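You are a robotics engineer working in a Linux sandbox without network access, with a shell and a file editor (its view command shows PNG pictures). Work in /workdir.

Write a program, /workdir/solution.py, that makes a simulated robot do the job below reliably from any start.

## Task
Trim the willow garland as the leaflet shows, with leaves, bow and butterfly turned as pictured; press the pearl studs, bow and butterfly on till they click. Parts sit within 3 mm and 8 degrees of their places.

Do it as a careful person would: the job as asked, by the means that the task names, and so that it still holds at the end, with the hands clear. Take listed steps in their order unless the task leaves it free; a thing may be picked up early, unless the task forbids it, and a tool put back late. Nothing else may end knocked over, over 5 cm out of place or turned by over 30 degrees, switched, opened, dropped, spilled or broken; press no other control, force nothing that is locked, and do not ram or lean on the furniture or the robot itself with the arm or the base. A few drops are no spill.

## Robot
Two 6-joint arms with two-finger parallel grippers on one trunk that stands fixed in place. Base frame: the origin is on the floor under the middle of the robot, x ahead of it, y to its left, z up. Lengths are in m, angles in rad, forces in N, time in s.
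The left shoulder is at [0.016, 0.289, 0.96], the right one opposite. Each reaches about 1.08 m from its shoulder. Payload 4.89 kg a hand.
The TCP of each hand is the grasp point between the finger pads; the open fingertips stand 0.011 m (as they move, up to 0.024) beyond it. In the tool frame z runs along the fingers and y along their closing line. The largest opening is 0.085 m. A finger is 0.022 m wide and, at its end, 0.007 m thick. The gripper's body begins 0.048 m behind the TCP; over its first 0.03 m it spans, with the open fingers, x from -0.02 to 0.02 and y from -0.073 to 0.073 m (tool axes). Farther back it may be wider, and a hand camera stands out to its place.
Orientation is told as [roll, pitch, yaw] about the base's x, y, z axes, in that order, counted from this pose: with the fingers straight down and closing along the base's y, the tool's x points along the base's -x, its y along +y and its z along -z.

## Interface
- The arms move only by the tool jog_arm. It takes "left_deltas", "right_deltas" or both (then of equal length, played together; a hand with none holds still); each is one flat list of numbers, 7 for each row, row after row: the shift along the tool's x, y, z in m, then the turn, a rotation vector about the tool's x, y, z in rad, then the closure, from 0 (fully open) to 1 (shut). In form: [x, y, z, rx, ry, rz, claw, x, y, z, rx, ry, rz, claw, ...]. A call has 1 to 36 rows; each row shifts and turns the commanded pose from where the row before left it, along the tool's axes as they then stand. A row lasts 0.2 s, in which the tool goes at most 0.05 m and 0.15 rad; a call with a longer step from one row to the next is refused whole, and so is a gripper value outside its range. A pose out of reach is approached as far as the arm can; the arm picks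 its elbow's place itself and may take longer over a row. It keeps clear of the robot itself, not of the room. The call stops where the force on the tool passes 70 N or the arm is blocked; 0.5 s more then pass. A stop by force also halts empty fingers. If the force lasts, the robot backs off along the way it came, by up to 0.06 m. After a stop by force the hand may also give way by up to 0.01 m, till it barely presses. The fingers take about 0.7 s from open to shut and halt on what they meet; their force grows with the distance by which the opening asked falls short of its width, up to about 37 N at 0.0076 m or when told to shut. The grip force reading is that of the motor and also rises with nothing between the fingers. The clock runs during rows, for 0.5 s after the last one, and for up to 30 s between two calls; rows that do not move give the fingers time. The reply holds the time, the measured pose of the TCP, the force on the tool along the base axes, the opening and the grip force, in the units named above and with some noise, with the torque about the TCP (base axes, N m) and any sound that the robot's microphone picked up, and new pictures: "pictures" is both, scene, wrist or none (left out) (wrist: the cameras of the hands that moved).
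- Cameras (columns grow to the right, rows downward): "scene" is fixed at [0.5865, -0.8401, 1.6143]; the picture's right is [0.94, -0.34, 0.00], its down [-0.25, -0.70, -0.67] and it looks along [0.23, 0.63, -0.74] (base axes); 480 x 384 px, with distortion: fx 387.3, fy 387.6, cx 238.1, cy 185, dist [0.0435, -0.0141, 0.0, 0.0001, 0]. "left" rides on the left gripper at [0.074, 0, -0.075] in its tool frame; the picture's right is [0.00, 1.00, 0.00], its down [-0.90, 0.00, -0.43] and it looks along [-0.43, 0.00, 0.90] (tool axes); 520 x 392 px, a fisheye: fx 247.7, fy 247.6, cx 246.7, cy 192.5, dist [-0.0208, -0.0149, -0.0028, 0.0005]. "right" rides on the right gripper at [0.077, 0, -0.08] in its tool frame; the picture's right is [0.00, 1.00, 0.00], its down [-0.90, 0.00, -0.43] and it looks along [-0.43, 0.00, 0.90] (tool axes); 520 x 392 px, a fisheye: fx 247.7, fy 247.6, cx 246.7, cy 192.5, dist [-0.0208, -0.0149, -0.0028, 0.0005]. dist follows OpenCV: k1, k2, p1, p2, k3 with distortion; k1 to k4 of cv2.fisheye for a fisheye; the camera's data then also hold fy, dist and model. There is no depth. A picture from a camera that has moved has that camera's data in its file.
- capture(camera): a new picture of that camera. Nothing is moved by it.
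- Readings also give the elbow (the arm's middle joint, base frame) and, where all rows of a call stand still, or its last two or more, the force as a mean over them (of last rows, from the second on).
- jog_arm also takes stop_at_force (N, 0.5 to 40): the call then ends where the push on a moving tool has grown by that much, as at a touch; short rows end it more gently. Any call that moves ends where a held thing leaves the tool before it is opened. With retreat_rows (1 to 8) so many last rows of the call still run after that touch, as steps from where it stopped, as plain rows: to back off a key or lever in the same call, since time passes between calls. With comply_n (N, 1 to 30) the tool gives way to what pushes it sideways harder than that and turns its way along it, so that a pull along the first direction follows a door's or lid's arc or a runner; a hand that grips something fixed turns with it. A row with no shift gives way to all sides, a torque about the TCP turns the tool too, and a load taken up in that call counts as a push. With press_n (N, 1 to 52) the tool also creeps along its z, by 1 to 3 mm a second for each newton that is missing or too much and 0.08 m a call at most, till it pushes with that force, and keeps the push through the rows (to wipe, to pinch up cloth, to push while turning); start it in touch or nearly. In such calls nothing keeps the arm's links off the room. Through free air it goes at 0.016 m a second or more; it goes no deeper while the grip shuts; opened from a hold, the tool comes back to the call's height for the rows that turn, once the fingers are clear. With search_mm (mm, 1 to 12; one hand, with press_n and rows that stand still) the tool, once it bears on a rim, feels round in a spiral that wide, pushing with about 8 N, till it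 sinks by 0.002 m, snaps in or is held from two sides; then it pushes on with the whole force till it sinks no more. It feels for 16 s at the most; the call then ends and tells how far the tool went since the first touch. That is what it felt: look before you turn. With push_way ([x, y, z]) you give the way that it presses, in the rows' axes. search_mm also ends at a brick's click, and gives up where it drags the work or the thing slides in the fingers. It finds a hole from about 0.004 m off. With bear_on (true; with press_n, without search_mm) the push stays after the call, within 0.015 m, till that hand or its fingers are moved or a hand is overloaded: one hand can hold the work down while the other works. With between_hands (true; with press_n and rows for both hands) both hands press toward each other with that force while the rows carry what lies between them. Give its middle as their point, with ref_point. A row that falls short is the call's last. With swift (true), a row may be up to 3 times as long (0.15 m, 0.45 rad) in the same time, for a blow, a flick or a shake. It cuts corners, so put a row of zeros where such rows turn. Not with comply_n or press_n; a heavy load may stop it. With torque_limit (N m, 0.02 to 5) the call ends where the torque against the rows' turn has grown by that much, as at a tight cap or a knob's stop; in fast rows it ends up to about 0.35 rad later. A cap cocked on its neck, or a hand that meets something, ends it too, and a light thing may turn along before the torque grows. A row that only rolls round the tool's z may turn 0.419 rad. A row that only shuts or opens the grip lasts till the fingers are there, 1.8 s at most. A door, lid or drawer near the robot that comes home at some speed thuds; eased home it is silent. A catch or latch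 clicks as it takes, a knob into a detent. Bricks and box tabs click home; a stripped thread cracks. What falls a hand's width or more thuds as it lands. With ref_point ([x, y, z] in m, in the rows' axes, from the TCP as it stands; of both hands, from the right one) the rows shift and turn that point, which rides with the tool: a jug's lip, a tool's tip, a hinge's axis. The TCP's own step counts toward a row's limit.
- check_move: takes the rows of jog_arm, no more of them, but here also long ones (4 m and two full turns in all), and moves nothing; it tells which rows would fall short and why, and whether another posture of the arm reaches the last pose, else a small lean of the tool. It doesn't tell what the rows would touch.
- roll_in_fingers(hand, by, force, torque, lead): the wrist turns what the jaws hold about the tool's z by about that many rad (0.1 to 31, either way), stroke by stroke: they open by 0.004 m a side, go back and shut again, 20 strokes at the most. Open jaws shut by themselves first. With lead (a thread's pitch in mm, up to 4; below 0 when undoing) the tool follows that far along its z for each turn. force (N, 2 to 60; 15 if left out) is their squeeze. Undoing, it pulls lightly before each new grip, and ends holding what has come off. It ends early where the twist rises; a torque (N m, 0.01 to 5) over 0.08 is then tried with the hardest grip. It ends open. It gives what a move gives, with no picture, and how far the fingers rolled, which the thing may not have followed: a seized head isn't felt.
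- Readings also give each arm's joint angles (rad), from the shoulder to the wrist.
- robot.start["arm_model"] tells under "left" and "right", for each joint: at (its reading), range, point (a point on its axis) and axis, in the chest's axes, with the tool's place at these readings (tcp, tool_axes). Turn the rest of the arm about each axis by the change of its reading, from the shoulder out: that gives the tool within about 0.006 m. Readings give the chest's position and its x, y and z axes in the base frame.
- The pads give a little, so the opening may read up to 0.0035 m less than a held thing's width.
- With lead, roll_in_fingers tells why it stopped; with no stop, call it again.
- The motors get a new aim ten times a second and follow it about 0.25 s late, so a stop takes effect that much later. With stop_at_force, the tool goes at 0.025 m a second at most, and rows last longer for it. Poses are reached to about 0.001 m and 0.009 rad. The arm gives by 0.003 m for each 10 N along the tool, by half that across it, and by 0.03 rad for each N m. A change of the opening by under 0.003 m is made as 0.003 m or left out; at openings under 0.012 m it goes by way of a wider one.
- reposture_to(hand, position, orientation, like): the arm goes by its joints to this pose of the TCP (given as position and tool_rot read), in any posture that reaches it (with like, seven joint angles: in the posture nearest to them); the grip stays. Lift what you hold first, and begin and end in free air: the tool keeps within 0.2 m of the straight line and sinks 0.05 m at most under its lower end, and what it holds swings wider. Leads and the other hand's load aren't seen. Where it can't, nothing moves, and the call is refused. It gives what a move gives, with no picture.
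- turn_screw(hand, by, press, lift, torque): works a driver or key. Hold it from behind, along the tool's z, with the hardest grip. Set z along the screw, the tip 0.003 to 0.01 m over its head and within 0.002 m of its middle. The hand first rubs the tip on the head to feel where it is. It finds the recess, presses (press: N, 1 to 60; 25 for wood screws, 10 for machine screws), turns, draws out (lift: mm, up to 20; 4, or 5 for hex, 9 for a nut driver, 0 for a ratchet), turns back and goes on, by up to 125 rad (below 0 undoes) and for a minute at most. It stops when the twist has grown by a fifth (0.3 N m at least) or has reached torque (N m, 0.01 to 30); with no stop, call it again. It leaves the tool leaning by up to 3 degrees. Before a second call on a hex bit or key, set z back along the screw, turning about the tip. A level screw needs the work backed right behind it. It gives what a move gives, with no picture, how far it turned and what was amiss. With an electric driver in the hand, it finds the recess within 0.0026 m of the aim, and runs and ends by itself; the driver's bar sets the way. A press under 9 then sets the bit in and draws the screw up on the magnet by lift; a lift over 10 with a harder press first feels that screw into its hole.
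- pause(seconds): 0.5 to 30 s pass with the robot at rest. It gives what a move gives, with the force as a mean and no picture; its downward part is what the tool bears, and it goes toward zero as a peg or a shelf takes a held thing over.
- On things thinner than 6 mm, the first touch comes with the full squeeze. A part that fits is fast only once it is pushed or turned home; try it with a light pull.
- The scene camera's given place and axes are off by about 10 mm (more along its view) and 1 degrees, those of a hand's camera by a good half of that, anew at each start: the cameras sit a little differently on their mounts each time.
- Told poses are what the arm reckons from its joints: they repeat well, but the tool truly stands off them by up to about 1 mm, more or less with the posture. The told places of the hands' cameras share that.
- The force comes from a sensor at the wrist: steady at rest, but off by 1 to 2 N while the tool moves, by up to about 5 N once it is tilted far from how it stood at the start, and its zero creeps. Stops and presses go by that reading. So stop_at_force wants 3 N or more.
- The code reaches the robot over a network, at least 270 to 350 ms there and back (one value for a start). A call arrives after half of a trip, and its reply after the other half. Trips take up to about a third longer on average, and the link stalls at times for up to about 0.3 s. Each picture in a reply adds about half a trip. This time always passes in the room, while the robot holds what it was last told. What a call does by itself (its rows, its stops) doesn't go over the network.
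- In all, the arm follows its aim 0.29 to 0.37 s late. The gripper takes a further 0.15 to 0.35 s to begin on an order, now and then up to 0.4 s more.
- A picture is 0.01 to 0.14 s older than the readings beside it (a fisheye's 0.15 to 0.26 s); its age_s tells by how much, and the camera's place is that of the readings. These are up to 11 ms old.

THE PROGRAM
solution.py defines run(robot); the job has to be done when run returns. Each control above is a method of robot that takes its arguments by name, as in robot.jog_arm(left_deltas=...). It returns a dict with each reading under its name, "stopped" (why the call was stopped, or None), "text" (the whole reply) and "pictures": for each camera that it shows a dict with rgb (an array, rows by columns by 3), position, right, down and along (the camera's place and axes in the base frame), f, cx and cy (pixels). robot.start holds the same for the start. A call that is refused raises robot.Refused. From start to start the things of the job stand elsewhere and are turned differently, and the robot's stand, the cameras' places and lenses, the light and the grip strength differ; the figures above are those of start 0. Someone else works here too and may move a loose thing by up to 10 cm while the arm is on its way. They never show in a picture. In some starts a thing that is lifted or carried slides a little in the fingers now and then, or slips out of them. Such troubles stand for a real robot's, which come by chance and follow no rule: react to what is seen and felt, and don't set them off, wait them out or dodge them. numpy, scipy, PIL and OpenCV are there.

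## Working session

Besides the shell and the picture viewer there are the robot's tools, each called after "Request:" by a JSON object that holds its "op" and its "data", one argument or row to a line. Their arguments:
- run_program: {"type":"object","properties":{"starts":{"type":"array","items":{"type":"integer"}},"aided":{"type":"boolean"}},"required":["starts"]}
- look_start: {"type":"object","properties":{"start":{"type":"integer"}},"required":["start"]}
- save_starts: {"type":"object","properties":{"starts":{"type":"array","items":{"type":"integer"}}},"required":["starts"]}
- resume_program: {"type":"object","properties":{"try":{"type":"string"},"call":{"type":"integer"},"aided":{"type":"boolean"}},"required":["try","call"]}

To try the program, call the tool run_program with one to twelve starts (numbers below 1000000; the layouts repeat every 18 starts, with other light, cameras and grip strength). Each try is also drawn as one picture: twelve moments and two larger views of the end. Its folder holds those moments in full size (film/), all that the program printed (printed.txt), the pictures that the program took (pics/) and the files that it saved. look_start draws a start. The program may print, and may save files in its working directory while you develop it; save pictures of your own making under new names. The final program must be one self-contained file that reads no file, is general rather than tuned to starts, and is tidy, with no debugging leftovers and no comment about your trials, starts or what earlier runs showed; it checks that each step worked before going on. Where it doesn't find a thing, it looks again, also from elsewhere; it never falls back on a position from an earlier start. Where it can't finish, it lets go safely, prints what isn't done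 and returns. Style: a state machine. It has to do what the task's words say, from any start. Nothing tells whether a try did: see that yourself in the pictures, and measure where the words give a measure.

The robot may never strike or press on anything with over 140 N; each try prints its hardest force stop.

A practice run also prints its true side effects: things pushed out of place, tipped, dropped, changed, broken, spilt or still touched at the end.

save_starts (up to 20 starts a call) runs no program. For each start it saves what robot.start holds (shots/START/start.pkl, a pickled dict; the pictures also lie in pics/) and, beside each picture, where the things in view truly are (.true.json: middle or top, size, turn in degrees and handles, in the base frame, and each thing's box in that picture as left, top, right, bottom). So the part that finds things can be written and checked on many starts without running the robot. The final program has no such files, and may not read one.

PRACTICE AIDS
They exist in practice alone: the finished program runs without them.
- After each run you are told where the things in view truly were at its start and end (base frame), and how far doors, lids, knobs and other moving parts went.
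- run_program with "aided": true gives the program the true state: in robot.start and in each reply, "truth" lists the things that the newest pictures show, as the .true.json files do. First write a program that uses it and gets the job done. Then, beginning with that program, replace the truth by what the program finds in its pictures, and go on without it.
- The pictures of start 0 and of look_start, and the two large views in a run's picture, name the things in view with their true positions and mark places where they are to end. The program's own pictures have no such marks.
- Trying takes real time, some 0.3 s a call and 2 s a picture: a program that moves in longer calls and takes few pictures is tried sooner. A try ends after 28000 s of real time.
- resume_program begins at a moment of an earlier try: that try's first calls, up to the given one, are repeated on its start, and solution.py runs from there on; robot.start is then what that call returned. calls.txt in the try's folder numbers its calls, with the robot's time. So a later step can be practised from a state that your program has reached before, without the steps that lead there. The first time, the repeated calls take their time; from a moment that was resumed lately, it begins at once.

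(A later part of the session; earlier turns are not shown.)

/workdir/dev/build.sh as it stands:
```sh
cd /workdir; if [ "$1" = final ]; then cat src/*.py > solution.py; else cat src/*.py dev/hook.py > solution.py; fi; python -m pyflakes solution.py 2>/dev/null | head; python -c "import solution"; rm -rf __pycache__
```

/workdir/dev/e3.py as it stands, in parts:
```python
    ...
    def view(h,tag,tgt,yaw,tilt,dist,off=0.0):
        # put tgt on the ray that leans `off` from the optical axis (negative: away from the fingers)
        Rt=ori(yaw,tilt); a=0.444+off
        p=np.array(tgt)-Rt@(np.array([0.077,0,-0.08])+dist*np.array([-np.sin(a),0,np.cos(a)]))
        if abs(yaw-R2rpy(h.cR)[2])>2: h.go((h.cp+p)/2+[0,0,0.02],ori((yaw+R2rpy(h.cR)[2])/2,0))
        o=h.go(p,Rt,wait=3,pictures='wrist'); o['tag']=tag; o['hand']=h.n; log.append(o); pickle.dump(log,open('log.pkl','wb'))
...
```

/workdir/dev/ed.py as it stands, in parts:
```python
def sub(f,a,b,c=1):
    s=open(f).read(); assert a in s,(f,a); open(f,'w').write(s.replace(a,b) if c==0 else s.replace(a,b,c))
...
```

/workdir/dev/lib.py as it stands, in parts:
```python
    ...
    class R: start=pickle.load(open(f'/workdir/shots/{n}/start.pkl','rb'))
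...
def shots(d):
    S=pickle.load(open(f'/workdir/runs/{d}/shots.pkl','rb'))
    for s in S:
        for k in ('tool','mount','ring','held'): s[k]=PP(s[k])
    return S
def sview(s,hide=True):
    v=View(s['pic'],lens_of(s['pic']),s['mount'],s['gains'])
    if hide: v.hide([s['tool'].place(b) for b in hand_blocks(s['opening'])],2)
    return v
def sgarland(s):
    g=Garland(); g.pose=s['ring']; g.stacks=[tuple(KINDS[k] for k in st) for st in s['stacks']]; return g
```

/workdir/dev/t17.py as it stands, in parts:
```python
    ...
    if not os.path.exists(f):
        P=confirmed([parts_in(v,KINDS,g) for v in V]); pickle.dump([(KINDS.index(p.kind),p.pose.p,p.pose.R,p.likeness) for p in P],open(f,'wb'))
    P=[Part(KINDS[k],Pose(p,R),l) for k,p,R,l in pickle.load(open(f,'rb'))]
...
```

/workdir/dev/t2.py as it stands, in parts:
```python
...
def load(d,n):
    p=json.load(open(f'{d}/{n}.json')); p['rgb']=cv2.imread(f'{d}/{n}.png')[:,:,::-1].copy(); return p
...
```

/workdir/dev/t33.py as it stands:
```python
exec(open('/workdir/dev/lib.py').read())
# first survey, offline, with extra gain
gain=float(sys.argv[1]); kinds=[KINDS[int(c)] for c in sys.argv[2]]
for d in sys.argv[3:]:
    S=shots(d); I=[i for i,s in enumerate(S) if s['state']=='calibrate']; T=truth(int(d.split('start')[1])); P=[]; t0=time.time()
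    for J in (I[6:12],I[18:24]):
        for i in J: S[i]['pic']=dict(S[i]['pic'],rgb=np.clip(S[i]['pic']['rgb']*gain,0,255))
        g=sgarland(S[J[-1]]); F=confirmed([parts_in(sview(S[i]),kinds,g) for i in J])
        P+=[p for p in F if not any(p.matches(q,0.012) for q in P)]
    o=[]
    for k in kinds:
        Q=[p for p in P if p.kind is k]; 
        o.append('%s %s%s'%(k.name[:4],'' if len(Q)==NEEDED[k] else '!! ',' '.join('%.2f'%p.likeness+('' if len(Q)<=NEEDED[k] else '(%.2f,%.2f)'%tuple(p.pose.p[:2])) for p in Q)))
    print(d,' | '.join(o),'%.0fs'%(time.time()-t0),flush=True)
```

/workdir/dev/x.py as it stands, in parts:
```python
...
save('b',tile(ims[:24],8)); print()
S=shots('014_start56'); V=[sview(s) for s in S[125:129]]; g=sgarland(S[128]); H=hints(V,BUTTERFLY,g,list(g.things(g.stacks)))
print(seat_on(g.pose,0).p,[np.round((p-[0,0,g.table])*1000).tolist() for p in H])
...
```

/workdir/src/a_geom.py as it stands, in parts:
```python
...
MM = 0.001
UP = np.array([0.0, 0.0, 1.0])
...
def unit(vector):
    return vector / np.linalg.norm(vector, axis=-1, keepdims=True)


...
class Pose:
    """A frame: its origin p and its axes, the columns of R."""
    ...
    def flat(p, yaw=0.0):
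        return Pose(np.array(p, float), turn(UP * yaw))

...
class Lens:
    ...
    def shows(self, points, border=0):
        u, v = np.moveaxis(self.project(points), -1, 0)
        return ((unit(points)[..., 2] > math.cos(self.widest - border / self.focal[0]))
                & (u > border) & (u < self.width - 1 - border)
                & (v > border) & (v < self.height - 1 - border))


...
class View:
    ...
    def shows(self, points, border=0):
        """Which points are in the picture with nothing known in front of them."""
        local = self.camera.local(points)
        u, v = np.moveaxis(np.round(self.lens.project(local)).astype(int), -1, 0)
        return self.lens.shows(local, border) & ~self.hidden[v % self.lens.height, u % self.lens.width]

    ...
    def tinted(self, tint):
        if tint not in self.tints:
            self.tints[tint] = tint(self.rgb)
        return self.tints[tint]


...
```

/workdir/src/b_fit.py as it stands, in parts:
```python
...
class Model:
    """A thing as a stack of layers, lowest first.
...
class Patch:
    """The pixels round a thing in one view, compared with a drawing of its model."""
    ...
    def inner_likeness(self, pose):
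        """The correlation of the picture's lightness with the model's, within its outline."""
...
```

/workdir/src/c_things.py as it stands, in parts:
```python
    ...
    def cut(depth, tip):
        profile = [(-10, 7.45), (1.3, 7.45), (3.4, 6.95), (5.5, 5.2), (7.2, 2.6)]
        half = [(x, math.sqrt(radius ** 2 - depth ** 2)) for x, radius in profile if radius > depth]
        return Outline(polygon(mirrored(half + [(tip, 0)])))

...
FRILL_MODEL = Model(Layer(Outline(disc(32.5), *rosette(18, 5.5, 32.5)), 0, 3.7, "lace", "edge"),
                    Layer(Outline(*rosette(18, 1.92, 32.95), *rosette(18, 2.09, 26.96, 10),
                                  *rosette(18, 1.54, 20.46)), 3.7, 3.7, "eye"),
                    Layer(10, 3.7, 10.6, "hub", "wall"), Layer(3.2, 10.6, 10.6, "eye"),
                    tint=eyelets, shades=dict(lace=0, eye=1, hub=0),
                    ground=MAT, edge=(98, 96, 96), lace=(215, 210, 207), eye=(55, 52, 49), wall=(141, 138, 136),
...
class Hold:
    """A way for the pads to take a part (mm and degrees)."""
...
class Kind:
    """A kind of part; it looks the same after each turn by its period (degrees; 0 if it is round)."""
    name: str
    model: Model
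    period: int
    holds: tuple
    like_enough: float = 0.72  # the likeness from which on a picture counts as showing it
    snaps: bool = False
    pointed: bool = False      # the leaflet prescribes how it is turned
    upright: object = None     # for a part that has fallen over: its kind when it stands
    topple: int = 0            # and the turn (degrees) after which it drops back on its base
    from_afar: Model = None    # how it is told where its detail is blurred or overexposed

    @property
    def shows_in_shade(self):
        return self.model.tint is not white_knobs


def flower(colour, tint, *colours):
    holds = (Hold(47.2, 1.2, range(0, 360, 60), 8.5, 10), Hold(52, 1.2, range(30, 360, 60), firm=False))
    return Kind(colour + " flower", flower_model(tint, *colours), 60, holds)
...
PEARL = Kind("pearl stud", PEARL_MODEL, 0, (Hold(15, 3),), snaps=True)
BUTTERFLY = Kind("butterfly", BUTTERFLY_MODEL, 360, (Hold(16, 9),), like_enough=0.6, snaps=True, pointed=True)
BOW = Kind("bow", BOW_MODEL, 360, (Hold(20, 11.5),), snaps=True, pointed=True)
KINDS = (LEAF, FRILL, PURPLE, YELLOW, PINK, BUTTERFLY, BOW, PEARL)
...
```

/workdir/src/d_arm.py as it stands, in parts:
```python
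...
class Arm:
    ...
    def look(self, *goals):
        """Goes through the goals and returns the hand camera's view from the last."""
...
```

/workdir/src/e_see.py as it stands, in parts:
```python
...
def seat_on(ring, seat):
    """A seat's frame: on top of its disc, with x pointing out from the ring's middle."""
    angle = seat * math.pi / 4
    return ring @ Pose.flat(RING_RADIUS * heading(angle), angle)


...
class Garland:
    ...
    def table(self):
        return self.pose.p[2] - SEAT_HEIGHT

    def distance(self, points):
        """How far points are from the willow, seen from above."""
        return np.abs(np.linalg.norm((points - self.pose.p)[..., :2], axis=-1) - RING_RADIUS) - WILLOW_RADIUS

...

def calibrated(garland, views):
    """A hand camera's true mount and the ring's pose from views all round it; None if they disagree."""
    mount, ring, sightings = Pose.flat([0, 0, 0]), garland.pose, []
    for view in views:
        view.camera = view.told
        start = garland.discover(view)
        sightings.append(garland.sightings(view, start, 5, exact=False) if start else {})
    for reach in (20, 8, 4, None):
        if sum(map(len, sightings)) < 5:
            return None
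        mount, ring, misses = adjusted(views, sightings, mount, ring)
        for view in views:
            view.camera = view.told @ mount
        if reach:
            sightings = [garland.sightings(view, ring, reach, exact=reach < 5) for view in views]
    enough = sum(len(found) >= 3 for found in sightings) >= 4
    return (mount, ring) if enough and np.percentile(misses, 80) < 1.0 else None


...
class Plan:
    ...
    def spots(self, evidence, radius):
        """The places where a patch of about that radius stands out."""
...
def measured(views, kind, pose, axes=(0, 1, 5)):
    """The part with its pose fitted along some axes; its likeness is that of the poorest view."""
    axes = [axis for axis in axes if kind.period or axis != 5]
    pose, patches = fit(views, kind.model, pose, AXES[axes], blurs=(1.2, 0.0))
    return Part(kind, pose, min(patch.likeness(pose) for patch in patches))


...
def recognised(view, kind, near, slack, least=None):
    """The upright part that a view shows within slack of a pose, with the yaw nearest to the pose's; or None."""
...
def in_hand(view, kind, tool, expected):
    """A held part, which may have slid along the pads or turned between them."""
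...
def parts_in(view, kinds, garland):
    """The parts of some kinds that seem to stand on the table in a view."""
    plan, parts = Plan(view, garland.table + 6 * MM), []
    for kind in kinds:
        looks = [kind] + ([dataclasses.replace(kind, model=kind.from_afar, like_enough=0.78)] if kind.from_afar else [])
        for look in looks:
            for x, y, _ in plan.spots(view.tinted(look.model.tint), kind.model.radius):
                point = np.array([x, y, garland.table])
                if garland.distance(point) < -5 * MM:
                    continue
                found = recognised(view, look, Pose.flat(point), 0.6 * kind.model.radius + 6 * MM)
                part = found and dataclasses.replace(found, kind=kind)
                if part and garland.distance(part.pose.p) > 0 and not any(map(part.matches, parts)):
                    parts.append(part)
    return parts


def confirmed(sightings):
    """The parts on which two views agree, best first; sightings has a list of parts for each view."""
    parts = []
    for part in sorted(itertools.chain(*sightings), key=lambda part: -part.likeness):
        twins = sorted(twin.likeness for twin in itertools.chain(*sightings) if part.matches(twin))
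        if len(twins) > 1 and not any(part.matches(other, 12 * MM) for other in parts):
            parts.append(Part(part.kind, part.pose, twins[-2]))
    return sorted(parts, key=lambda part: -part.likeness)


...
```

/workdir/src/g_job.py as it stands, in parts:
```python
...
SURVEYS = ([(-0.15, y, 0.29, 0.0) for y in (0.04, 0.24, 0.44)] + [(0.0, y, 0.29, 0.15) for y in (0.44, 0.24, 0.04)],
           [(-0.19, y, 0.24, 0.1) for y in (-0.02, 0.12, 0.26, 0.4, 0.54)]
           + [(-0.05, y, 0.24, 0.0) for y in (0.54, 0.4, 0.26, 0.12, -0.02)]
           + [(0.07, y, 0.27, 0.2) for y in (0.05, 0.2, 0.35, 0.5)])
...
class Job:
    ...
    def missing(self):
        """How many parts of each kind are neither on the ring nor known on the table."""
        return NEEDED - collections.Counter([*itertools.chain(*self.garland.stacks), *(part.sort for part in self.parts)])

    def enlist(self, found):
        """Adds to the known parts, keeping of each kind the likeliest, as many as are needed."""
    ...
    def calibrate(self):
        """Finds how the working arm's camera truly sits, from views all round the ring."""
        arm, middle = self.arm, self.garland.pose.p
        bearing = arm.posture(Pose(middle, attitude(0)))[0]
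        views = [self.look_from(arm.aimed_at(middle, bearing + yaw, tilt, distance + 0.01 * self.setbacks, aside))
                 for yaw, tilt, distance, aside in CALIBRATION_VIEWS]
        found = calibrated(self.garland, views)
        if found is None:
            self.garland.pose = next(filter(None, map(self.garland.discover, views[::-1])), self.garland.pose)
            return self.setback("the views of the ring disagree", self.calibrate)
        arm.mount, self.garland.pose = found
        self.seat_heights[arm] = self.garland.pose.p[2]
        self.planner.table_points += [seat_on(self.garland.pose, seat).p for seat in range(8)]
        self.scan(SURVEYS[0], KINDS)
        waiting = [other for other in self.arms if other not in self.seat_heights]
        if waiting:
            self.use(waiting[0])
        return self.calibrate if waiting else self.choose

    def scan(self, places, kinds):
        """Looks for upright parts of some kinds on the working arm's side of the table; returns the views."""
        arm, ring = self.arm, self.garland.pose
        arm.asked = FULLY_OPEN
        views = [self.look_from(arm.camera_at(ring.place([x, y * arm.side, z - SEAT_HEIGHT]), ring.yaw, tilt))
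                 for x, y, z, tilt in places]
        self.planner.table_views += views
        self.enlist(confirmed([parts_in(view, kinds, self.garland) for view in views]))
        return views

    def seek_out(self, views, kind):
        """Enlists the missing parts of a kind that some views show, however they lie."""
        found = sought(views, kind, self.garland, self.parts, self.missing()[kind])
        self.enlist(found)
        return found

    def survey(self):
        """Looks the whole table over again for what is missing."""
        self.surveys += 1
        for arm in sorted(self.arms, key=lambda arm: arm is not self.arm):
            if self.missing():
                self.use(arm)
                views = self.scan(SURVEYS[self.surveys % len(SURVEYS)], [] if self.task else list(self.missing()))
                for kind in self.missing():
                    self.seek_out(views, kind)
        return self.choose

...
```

```bash
cd /workdir; grep -n "from_afar\|whiteness" src/*.py | cut -c1-170; cat > dev/t34.py <<'EOF'
exec(open('/workdir/dev/lib.py').read())
# butterfly on its seat against the empty orange seat
for d in sys.argv[1:]:
    S=shots(d); o=[]
    on=[i for i,s in enumerate(S) if s['state']=='verify' and s['task']['kind']==KINDS.index(BUTTERFLY)]
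    empty=[i for i,s in enumerate(S) if s['state']=='calibrate'][12:14]
    extra=list(range(125,129)) if d=='014_start56' else []
    for tag,I in (('on',on+extra),('empty',empty)):
        for i in I:
            s=S[i]; v=sview(s); g=sgarland(S[max(i,20)]); P=seat_on(g.pose,0)
            if i<20: v.camera=v.told@S[20]['mount']
            if not v.shows(P.p,10): continue
            f=recognised(v,BUTTERFLY,P,0.004,0.01) or measured([v],BUTTERFLY,P)
            o.append('%s %.2f/%.2f'%(tag,f.likeness,Patch(v,BUTTERFLY.model,f.pose).inner_likeness(f.pose)))
    print(d,*o,flush=True)
EOF
OMP_NUM_THREADS=1 python dev/t34.py $(ls runs | grep '^014')
```

```text
src/a_geom.py:216:def whiteness(rgb):
src/c_things.py:95:    from_afar: Model = None    # how it is told where its detail is blurred or overexposed
src/c_things.py:114:             from_afar=Model(*FRILL_MODEL.layers, tint=whiteness, shades=dict(lace=1, hub=1), **FRILL_MODEL.colours))
src/e_see.py:289:        looks = [kind] + ([dataclasses.replace(kind, model=kind.from_afar, like_enough=0.78)] if kind.from_afar else [])
014_start43 on 0.65/0.93 empty -0.03/0.31 empty 0.17/0.10
014_start56 on 0.40/0.92 on 0.54/0.93 on 0.61/0.95 on 0.55/0.94 empty -0.11/0.32 empty 0.12/0.31
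014_start59 on 0.78/0.94 empty 0.02/0.30 empty 0.23/0.28
014_start62 empty -0.04/0.31 empty 0.18/0.09
014_start63 empty -0.08/0.33 empty 0.05/0.30
014_start65 on 0.69/0.92 empty 0.02/0.26 empty 0.22/0.26
014_start66 on 0.72/0.93 empty -0.01/0.31 empty 0.06/0.30
014_start67 on 0.74/0.95 empty -0.04/0.19 empty 0.01/0.13
014_start68 empty -0.03/0.27 empty 0.15/0.25
014_start69 on 0.68/0.94 empty -0.05/0.30 empty 0.09/0.29
014_start70 on 0.70/0.94 empty -0.02/0.25 empty 0.08/0.30
014_start71 empty -0.02/0.25 empty 0.15/0.27
```

```bash
cd /workdir; cat > /tmp/e1.py <<'EOF'
exec(open('/workdir/dev/ed.py').read())
sub('src/c_things.py','(Hold(16, 9),), like_enough=0.6,','(Hold(16, 9),), like_enough=0.5,')
sub('src/c_things.py','''             from_afar=Model(*FRILL_MODEL.layers, tint=whiteness, shades=dict(lace=1, hub=1), **FRILL_MODEL.colours))
''','''             from_afar=Model(*FRILL_MODEL.layers, tint=whiteness, shades=dict(lace=1, hub=1),
                             **FRILL_MODEL.colours))
''')
sub('src/c_things.py','''    @property
    def shows_in_shade(self):''','''    @property
    def looks(self):
        """The ways in which it may show in a picture."""
        return [self, dataclasses.replace(self, model=self.from_afar, like_enough=0.78)] if self.from_afar else [self]

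    @property
    def shows_in_shade(self):''')
cut('src/e_see.py','''    for kind in kinds:
        looks =''','''    return parts


def confirmed''','''    for kind, look in ((kind, look) for kind in kinds for look in kind.looks):
        for x, y, _ in plan.spots(view.tinted(look.model.tint), kind.model.radius):
            point = np.array([x, y, garland.table])
            if garland.distance(point) < -5 * MM:
                continue
            found = recognised(view, look, Pose.flat(point), 0.6 * kind.model.radius + 6 * MM)
            part = found and dataclasses.replace(found, kind=kind)
            if part and garland.distance(part.pose.p) > 0 and not any(map(part.matches, parts)):
                parts.append(part)
''')
cut('src/e_see.py','def confirmed','''    for part in sorted(itertools.chain(*sightings)''','''def standing(views, kinds, garland):
    """The upright parts on which two views agree, best first."""
    sightings, parts = [part for view in views for part in parts_in(view, kinds, garland)], []
''')
sub('src/e_see.py','sorted(itertools.chain(*sightings), key','sorted(sightings, key')
sub('src/e_see.py','for twin in itertools.chain(*sightings) if','for twin in sightings if')
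sub('src/g_job.py','''        self.scan(SURVEYS[0], KINDS)
''','''        self.enlist(standing(self.scan(SURVEYS[0]), KINDS, self.garland))
''')
sub('src/g_job.py','''    def scan(self, places, kinds):
        """Looks for upright parts of some kinds on the working arm's side of the table; returns the views."""
''','''    def scan(self, places):
        """Takes views of the working arm's side of the table."""
''')
sub('src/g_job.py','''        self.enlist(confirmed([parts_in(view, kinds, self.garland) for view in views]))
''','')
sub('src/g_job.py','''                views = self.scan(SURVEYS[self.surveys % len(SURVEYS)], [] if self.task else list(self.missing()))
                for kind in self.missing():
                    self.seek_out(views, kind)
''','''                views = self.scan(SURVEYS[self.surveys % len(SURVEYS)])
                for kind in self.missing() if self.task else ():
                    self.seek_out(views, kind)
                self.enlist(standing(views, self.missing(), self.garland))
''')
sub('src/g_job.py','''        """Looks the whole table over again for what is missing."""''','''        """Looks the whole table over again for what is missing; once work has begun, that may have fallen."""''')
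sub('dev/t33.py','confirmed([parts_in(sview(S[i]),kinds,g) for i in J])','standing([sview(S[i]) for i in J],kinds,g)')
sub('dev/t17.py','confirmed([parts_in(v,KINDS,g) for v in V])','standing(V,KINDS,g)')
EOF
python /tmp/e1.py; export OMP_NUM_THREADS=1; (python dev/t33.py 1 5 $(ls runs | grep '^01[04]') > /tmp/c.txt 2>&1 & python dev/t23.py 014_start56 125-128 > /tmp/d.txt 2>&1; wait); cat /tmp/d.txt; cat /tmp/c.txt | awk '{printf "%s; ", $0}'; echo; sh dev/par.sh dev/t17.py
```

```text
125-128 hints [[924.0, -46.0, 34.0]]
   butterfly 0.51 [927.6 -43.9] z35.0 lean1 yaw12 stray
   10s
010_start36 butt 0.83 4s; 010_start37 butt 0.88 4s; 010_start39 butt 0.88 3s; 010_start40 butt 0.85 3s; 010_start41 butt 0.80 2s; 010_start42 butt 0.87 4s; 010_start43 butt 0.84 4s; 010_start44 butt 0.85 3s; 010_start46 butt 0.92 2s; 010_start47 butt 0.88 3s; 010_start50 butt 0.70 4s; 010_start52 butt 0.88 3s; 014_start43 butt 0.84 4s; 014_start56 butt 0.89 3s; 014_start59 butt 0.84 3s; 014_start62 butt 0.91 3s; 014_start63 butt 0.87 2s; 014_start65 butt 0.85 3s; 014_start66 butt 0.91 2s; 014_start67 butt 0.90 3s; 014_start68 butt 0.84 3s; 014_start69 butt 0.83 2s; 014_start70 butt 0.86 2s; 014_start71 butt 0.69 3s; 
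1 found [4, 2, 2, 2, 2, 1, 1, 6] 0s
   l3 l1 r5 r7 r6 l2 l2 l1 l3 r6 r5 r7 r6 r5 [r pear t20 1.01,-0.17>0.87,-0.23] r7 l2 l3 l1 l4 [r butt t20 1.04,-0.31>0.90,-0.29] r0t14 1s
2 found [4, 2, 2, 2, 2, 1, 1, 6] 0s
   [l leaf t0 0.64,0.26>0.83,-0.06] l3 r1t14 [r leaf t20 1.05,-0.46>0.89,-0.29] r7t8 r5 r6 l2 l1t8 l2 l3 r7t8 r6 r5t8 r6 r5 [r pear t-36 1.08,-0.30>0.90,-0.31] r7t8 l3 l1t8 l2 l4 r0t14 1s
3 found [4, 2, 2, 2, 2, 1, 1, 6] 0s
   l3 l1 r7 r5 r6 l2 l2 l1 l3 r7t8 r5 [r yell t20 1.02,-0.30>0.92,-0.40] r6 r6 r7t8 r5 l3 l2 l1 l4 [r butt t0 0.89,-0.29>0.91,-0.36] r0t8 5s
4 found [4, 2, 2, 2, 2, 1, 1, 6] 0s
   l3 r1 r5 r7 r6 l2 l2 r1 [r purp t28 1.04,-0.41>0.79,-0.38] r7 r5 r6 l3 l2 l1 l3 r7t14 r6 r5 r0 l4 3s
5 found [4, 2, 2, 2, 2, 1, 1, 6] 0s
   [l leaf t0 0.64,0.28>0.72,0.20] r1 r7 r5 l3 l2 r6t8 r5 r7 r6 l2 r1 l3 l2 l1t8 l3 r7t14 r5 r6 [r butt t28 1.05,-0.33>0.91,-0.41] r0 l4 1s
6 found [4, 2, 2, 2, 2, 1, 1, 6] 0s
   [l yell t0 0.80,0.15>0.74,0.20] l1 l3 r5 r7 r6t14 l2 l3 l2 l1 r6 r5 r7t8 r5 r6 r7t8 r3 l1 l2 l4 [r butt t0 0.91,-0.44>0.85,-0.42] r0t8 4s
7 found [4, 2, 2, 2, 2, 1, 1, 7] 0s
   [r purp t0 0.81,-0.17>0.79,-0.23] r7 r5 l1 l3 l2 r6 r5 r6t8 r7 r3 l2 l1 l2 l1 r3 r7t14 r6 r5 r0t8 l4 2s
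8 found [4, 2, 2, 2, 2, 1, 1, 6] 0s
   l1 l3 r5 r7 r6 l2 l2 l1 l3 r7 [r yell t28 1.07,-0.37>0.88,-0.27] r5 r6 r5 r6 r7t8 r3 l1 l2 l4 r0t8 3s
9 found [4, 2, 2, 2, 2, 1, 1, 6] 0s
   l1 l3 r5 r7 r6 l2 l1 l2 r3 [r pink t20 1.02,-0.34>0.95,-0.35] r5 r6 [r purp t14 1.00,-0.22>0.91,-0.35] r7 r5 r6 r7t8 l1 l3 l2 l4 r0t8 1s
12 found [4, 2, 2, 2, 2, 1, 1, 6] 0s
   r3 [r leaf t28 1.08,-0.48>0.81,-0.32] r5 r7 r1 r6 l2 l3 l2t8 r1 [r purp t14 1.02,-0.39>0.81,-0.32] r6 r5 r7 r6 r5 r3 r7t8 l2 l1 l4 r0t8 3s
13 found [4, 2, 2, 2, 2, 1, 1, 9] 0s
   [r yell t0 0.87,-0.16>0.79,-0.23] r7 r5 l1 l3 l2 r6t14 r5 r7 r6 l3 l2 l1 l1 l2 r3 r7t14 r6 r5 [r butt t0 0.95,-0.34>0.88,-0.35] r0t8 l4 5s
15 found [4, 2, 2, 2, 2, 1, 1, 6] 0s
   [r yell t0 0.88,-0.20>0.85,-0.28] r5 r7t8 l3 [l leaf t0 0.63,0.26>0.83,-0.06] r1t14 r6 l2 l1t8 l2 l3 r7t8 [r pink t14 1.02,-0.38>0.91,-0.37] r5 r6 [r pear t28 1.08,-0.29>0.90,-0.31] r7t8 r6 r5 l1t8 l3 l2 l4 [r butt t14 1.00,-0.50>0.91,-0.45] r0t14 6s
```

```bash
cd /workdir; cat > /tmp/e3.py <<'EOF'
exec(open('/workdir/dev/lib.py').read())
O=pickle.load(open('dev/pearls.pkl','rb')); X=[]; t0=time.time()
for o in O:
    s=o['s']; v=sview(s); P=s['tool']@s['held']; along=unit(np.cross(s['tool'].R[:,1],UP))
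    x=(in_hand(v,PEARL,s['tool'],P).pose.p-P.p)@along/MM; old=float(re.search(r'x(\S+)',o['blk'])[1]); X.append(x)
    if abs(x)>1.1 or abs(old)>2: print(o['run'],o['i'],old,round(x,2))
print(len(X),np.median(X),np.std(X),(time.time()-t0)/len(X))
EOF
python /tmp/e3.py
```

```text
010_start36 88 -2.7 0.0
014_start62 85 4.3 0.0
014_start62 99 -2.6 -3.0
014_start63 87 3.6 -0.25
125 -0.24999999999995137 0.3962322551231812 0.037191797256469726
```

```bash
cd /workdir; sh dev/build.sh; cp -r src dev/src_015
```

```text
(no output)
```

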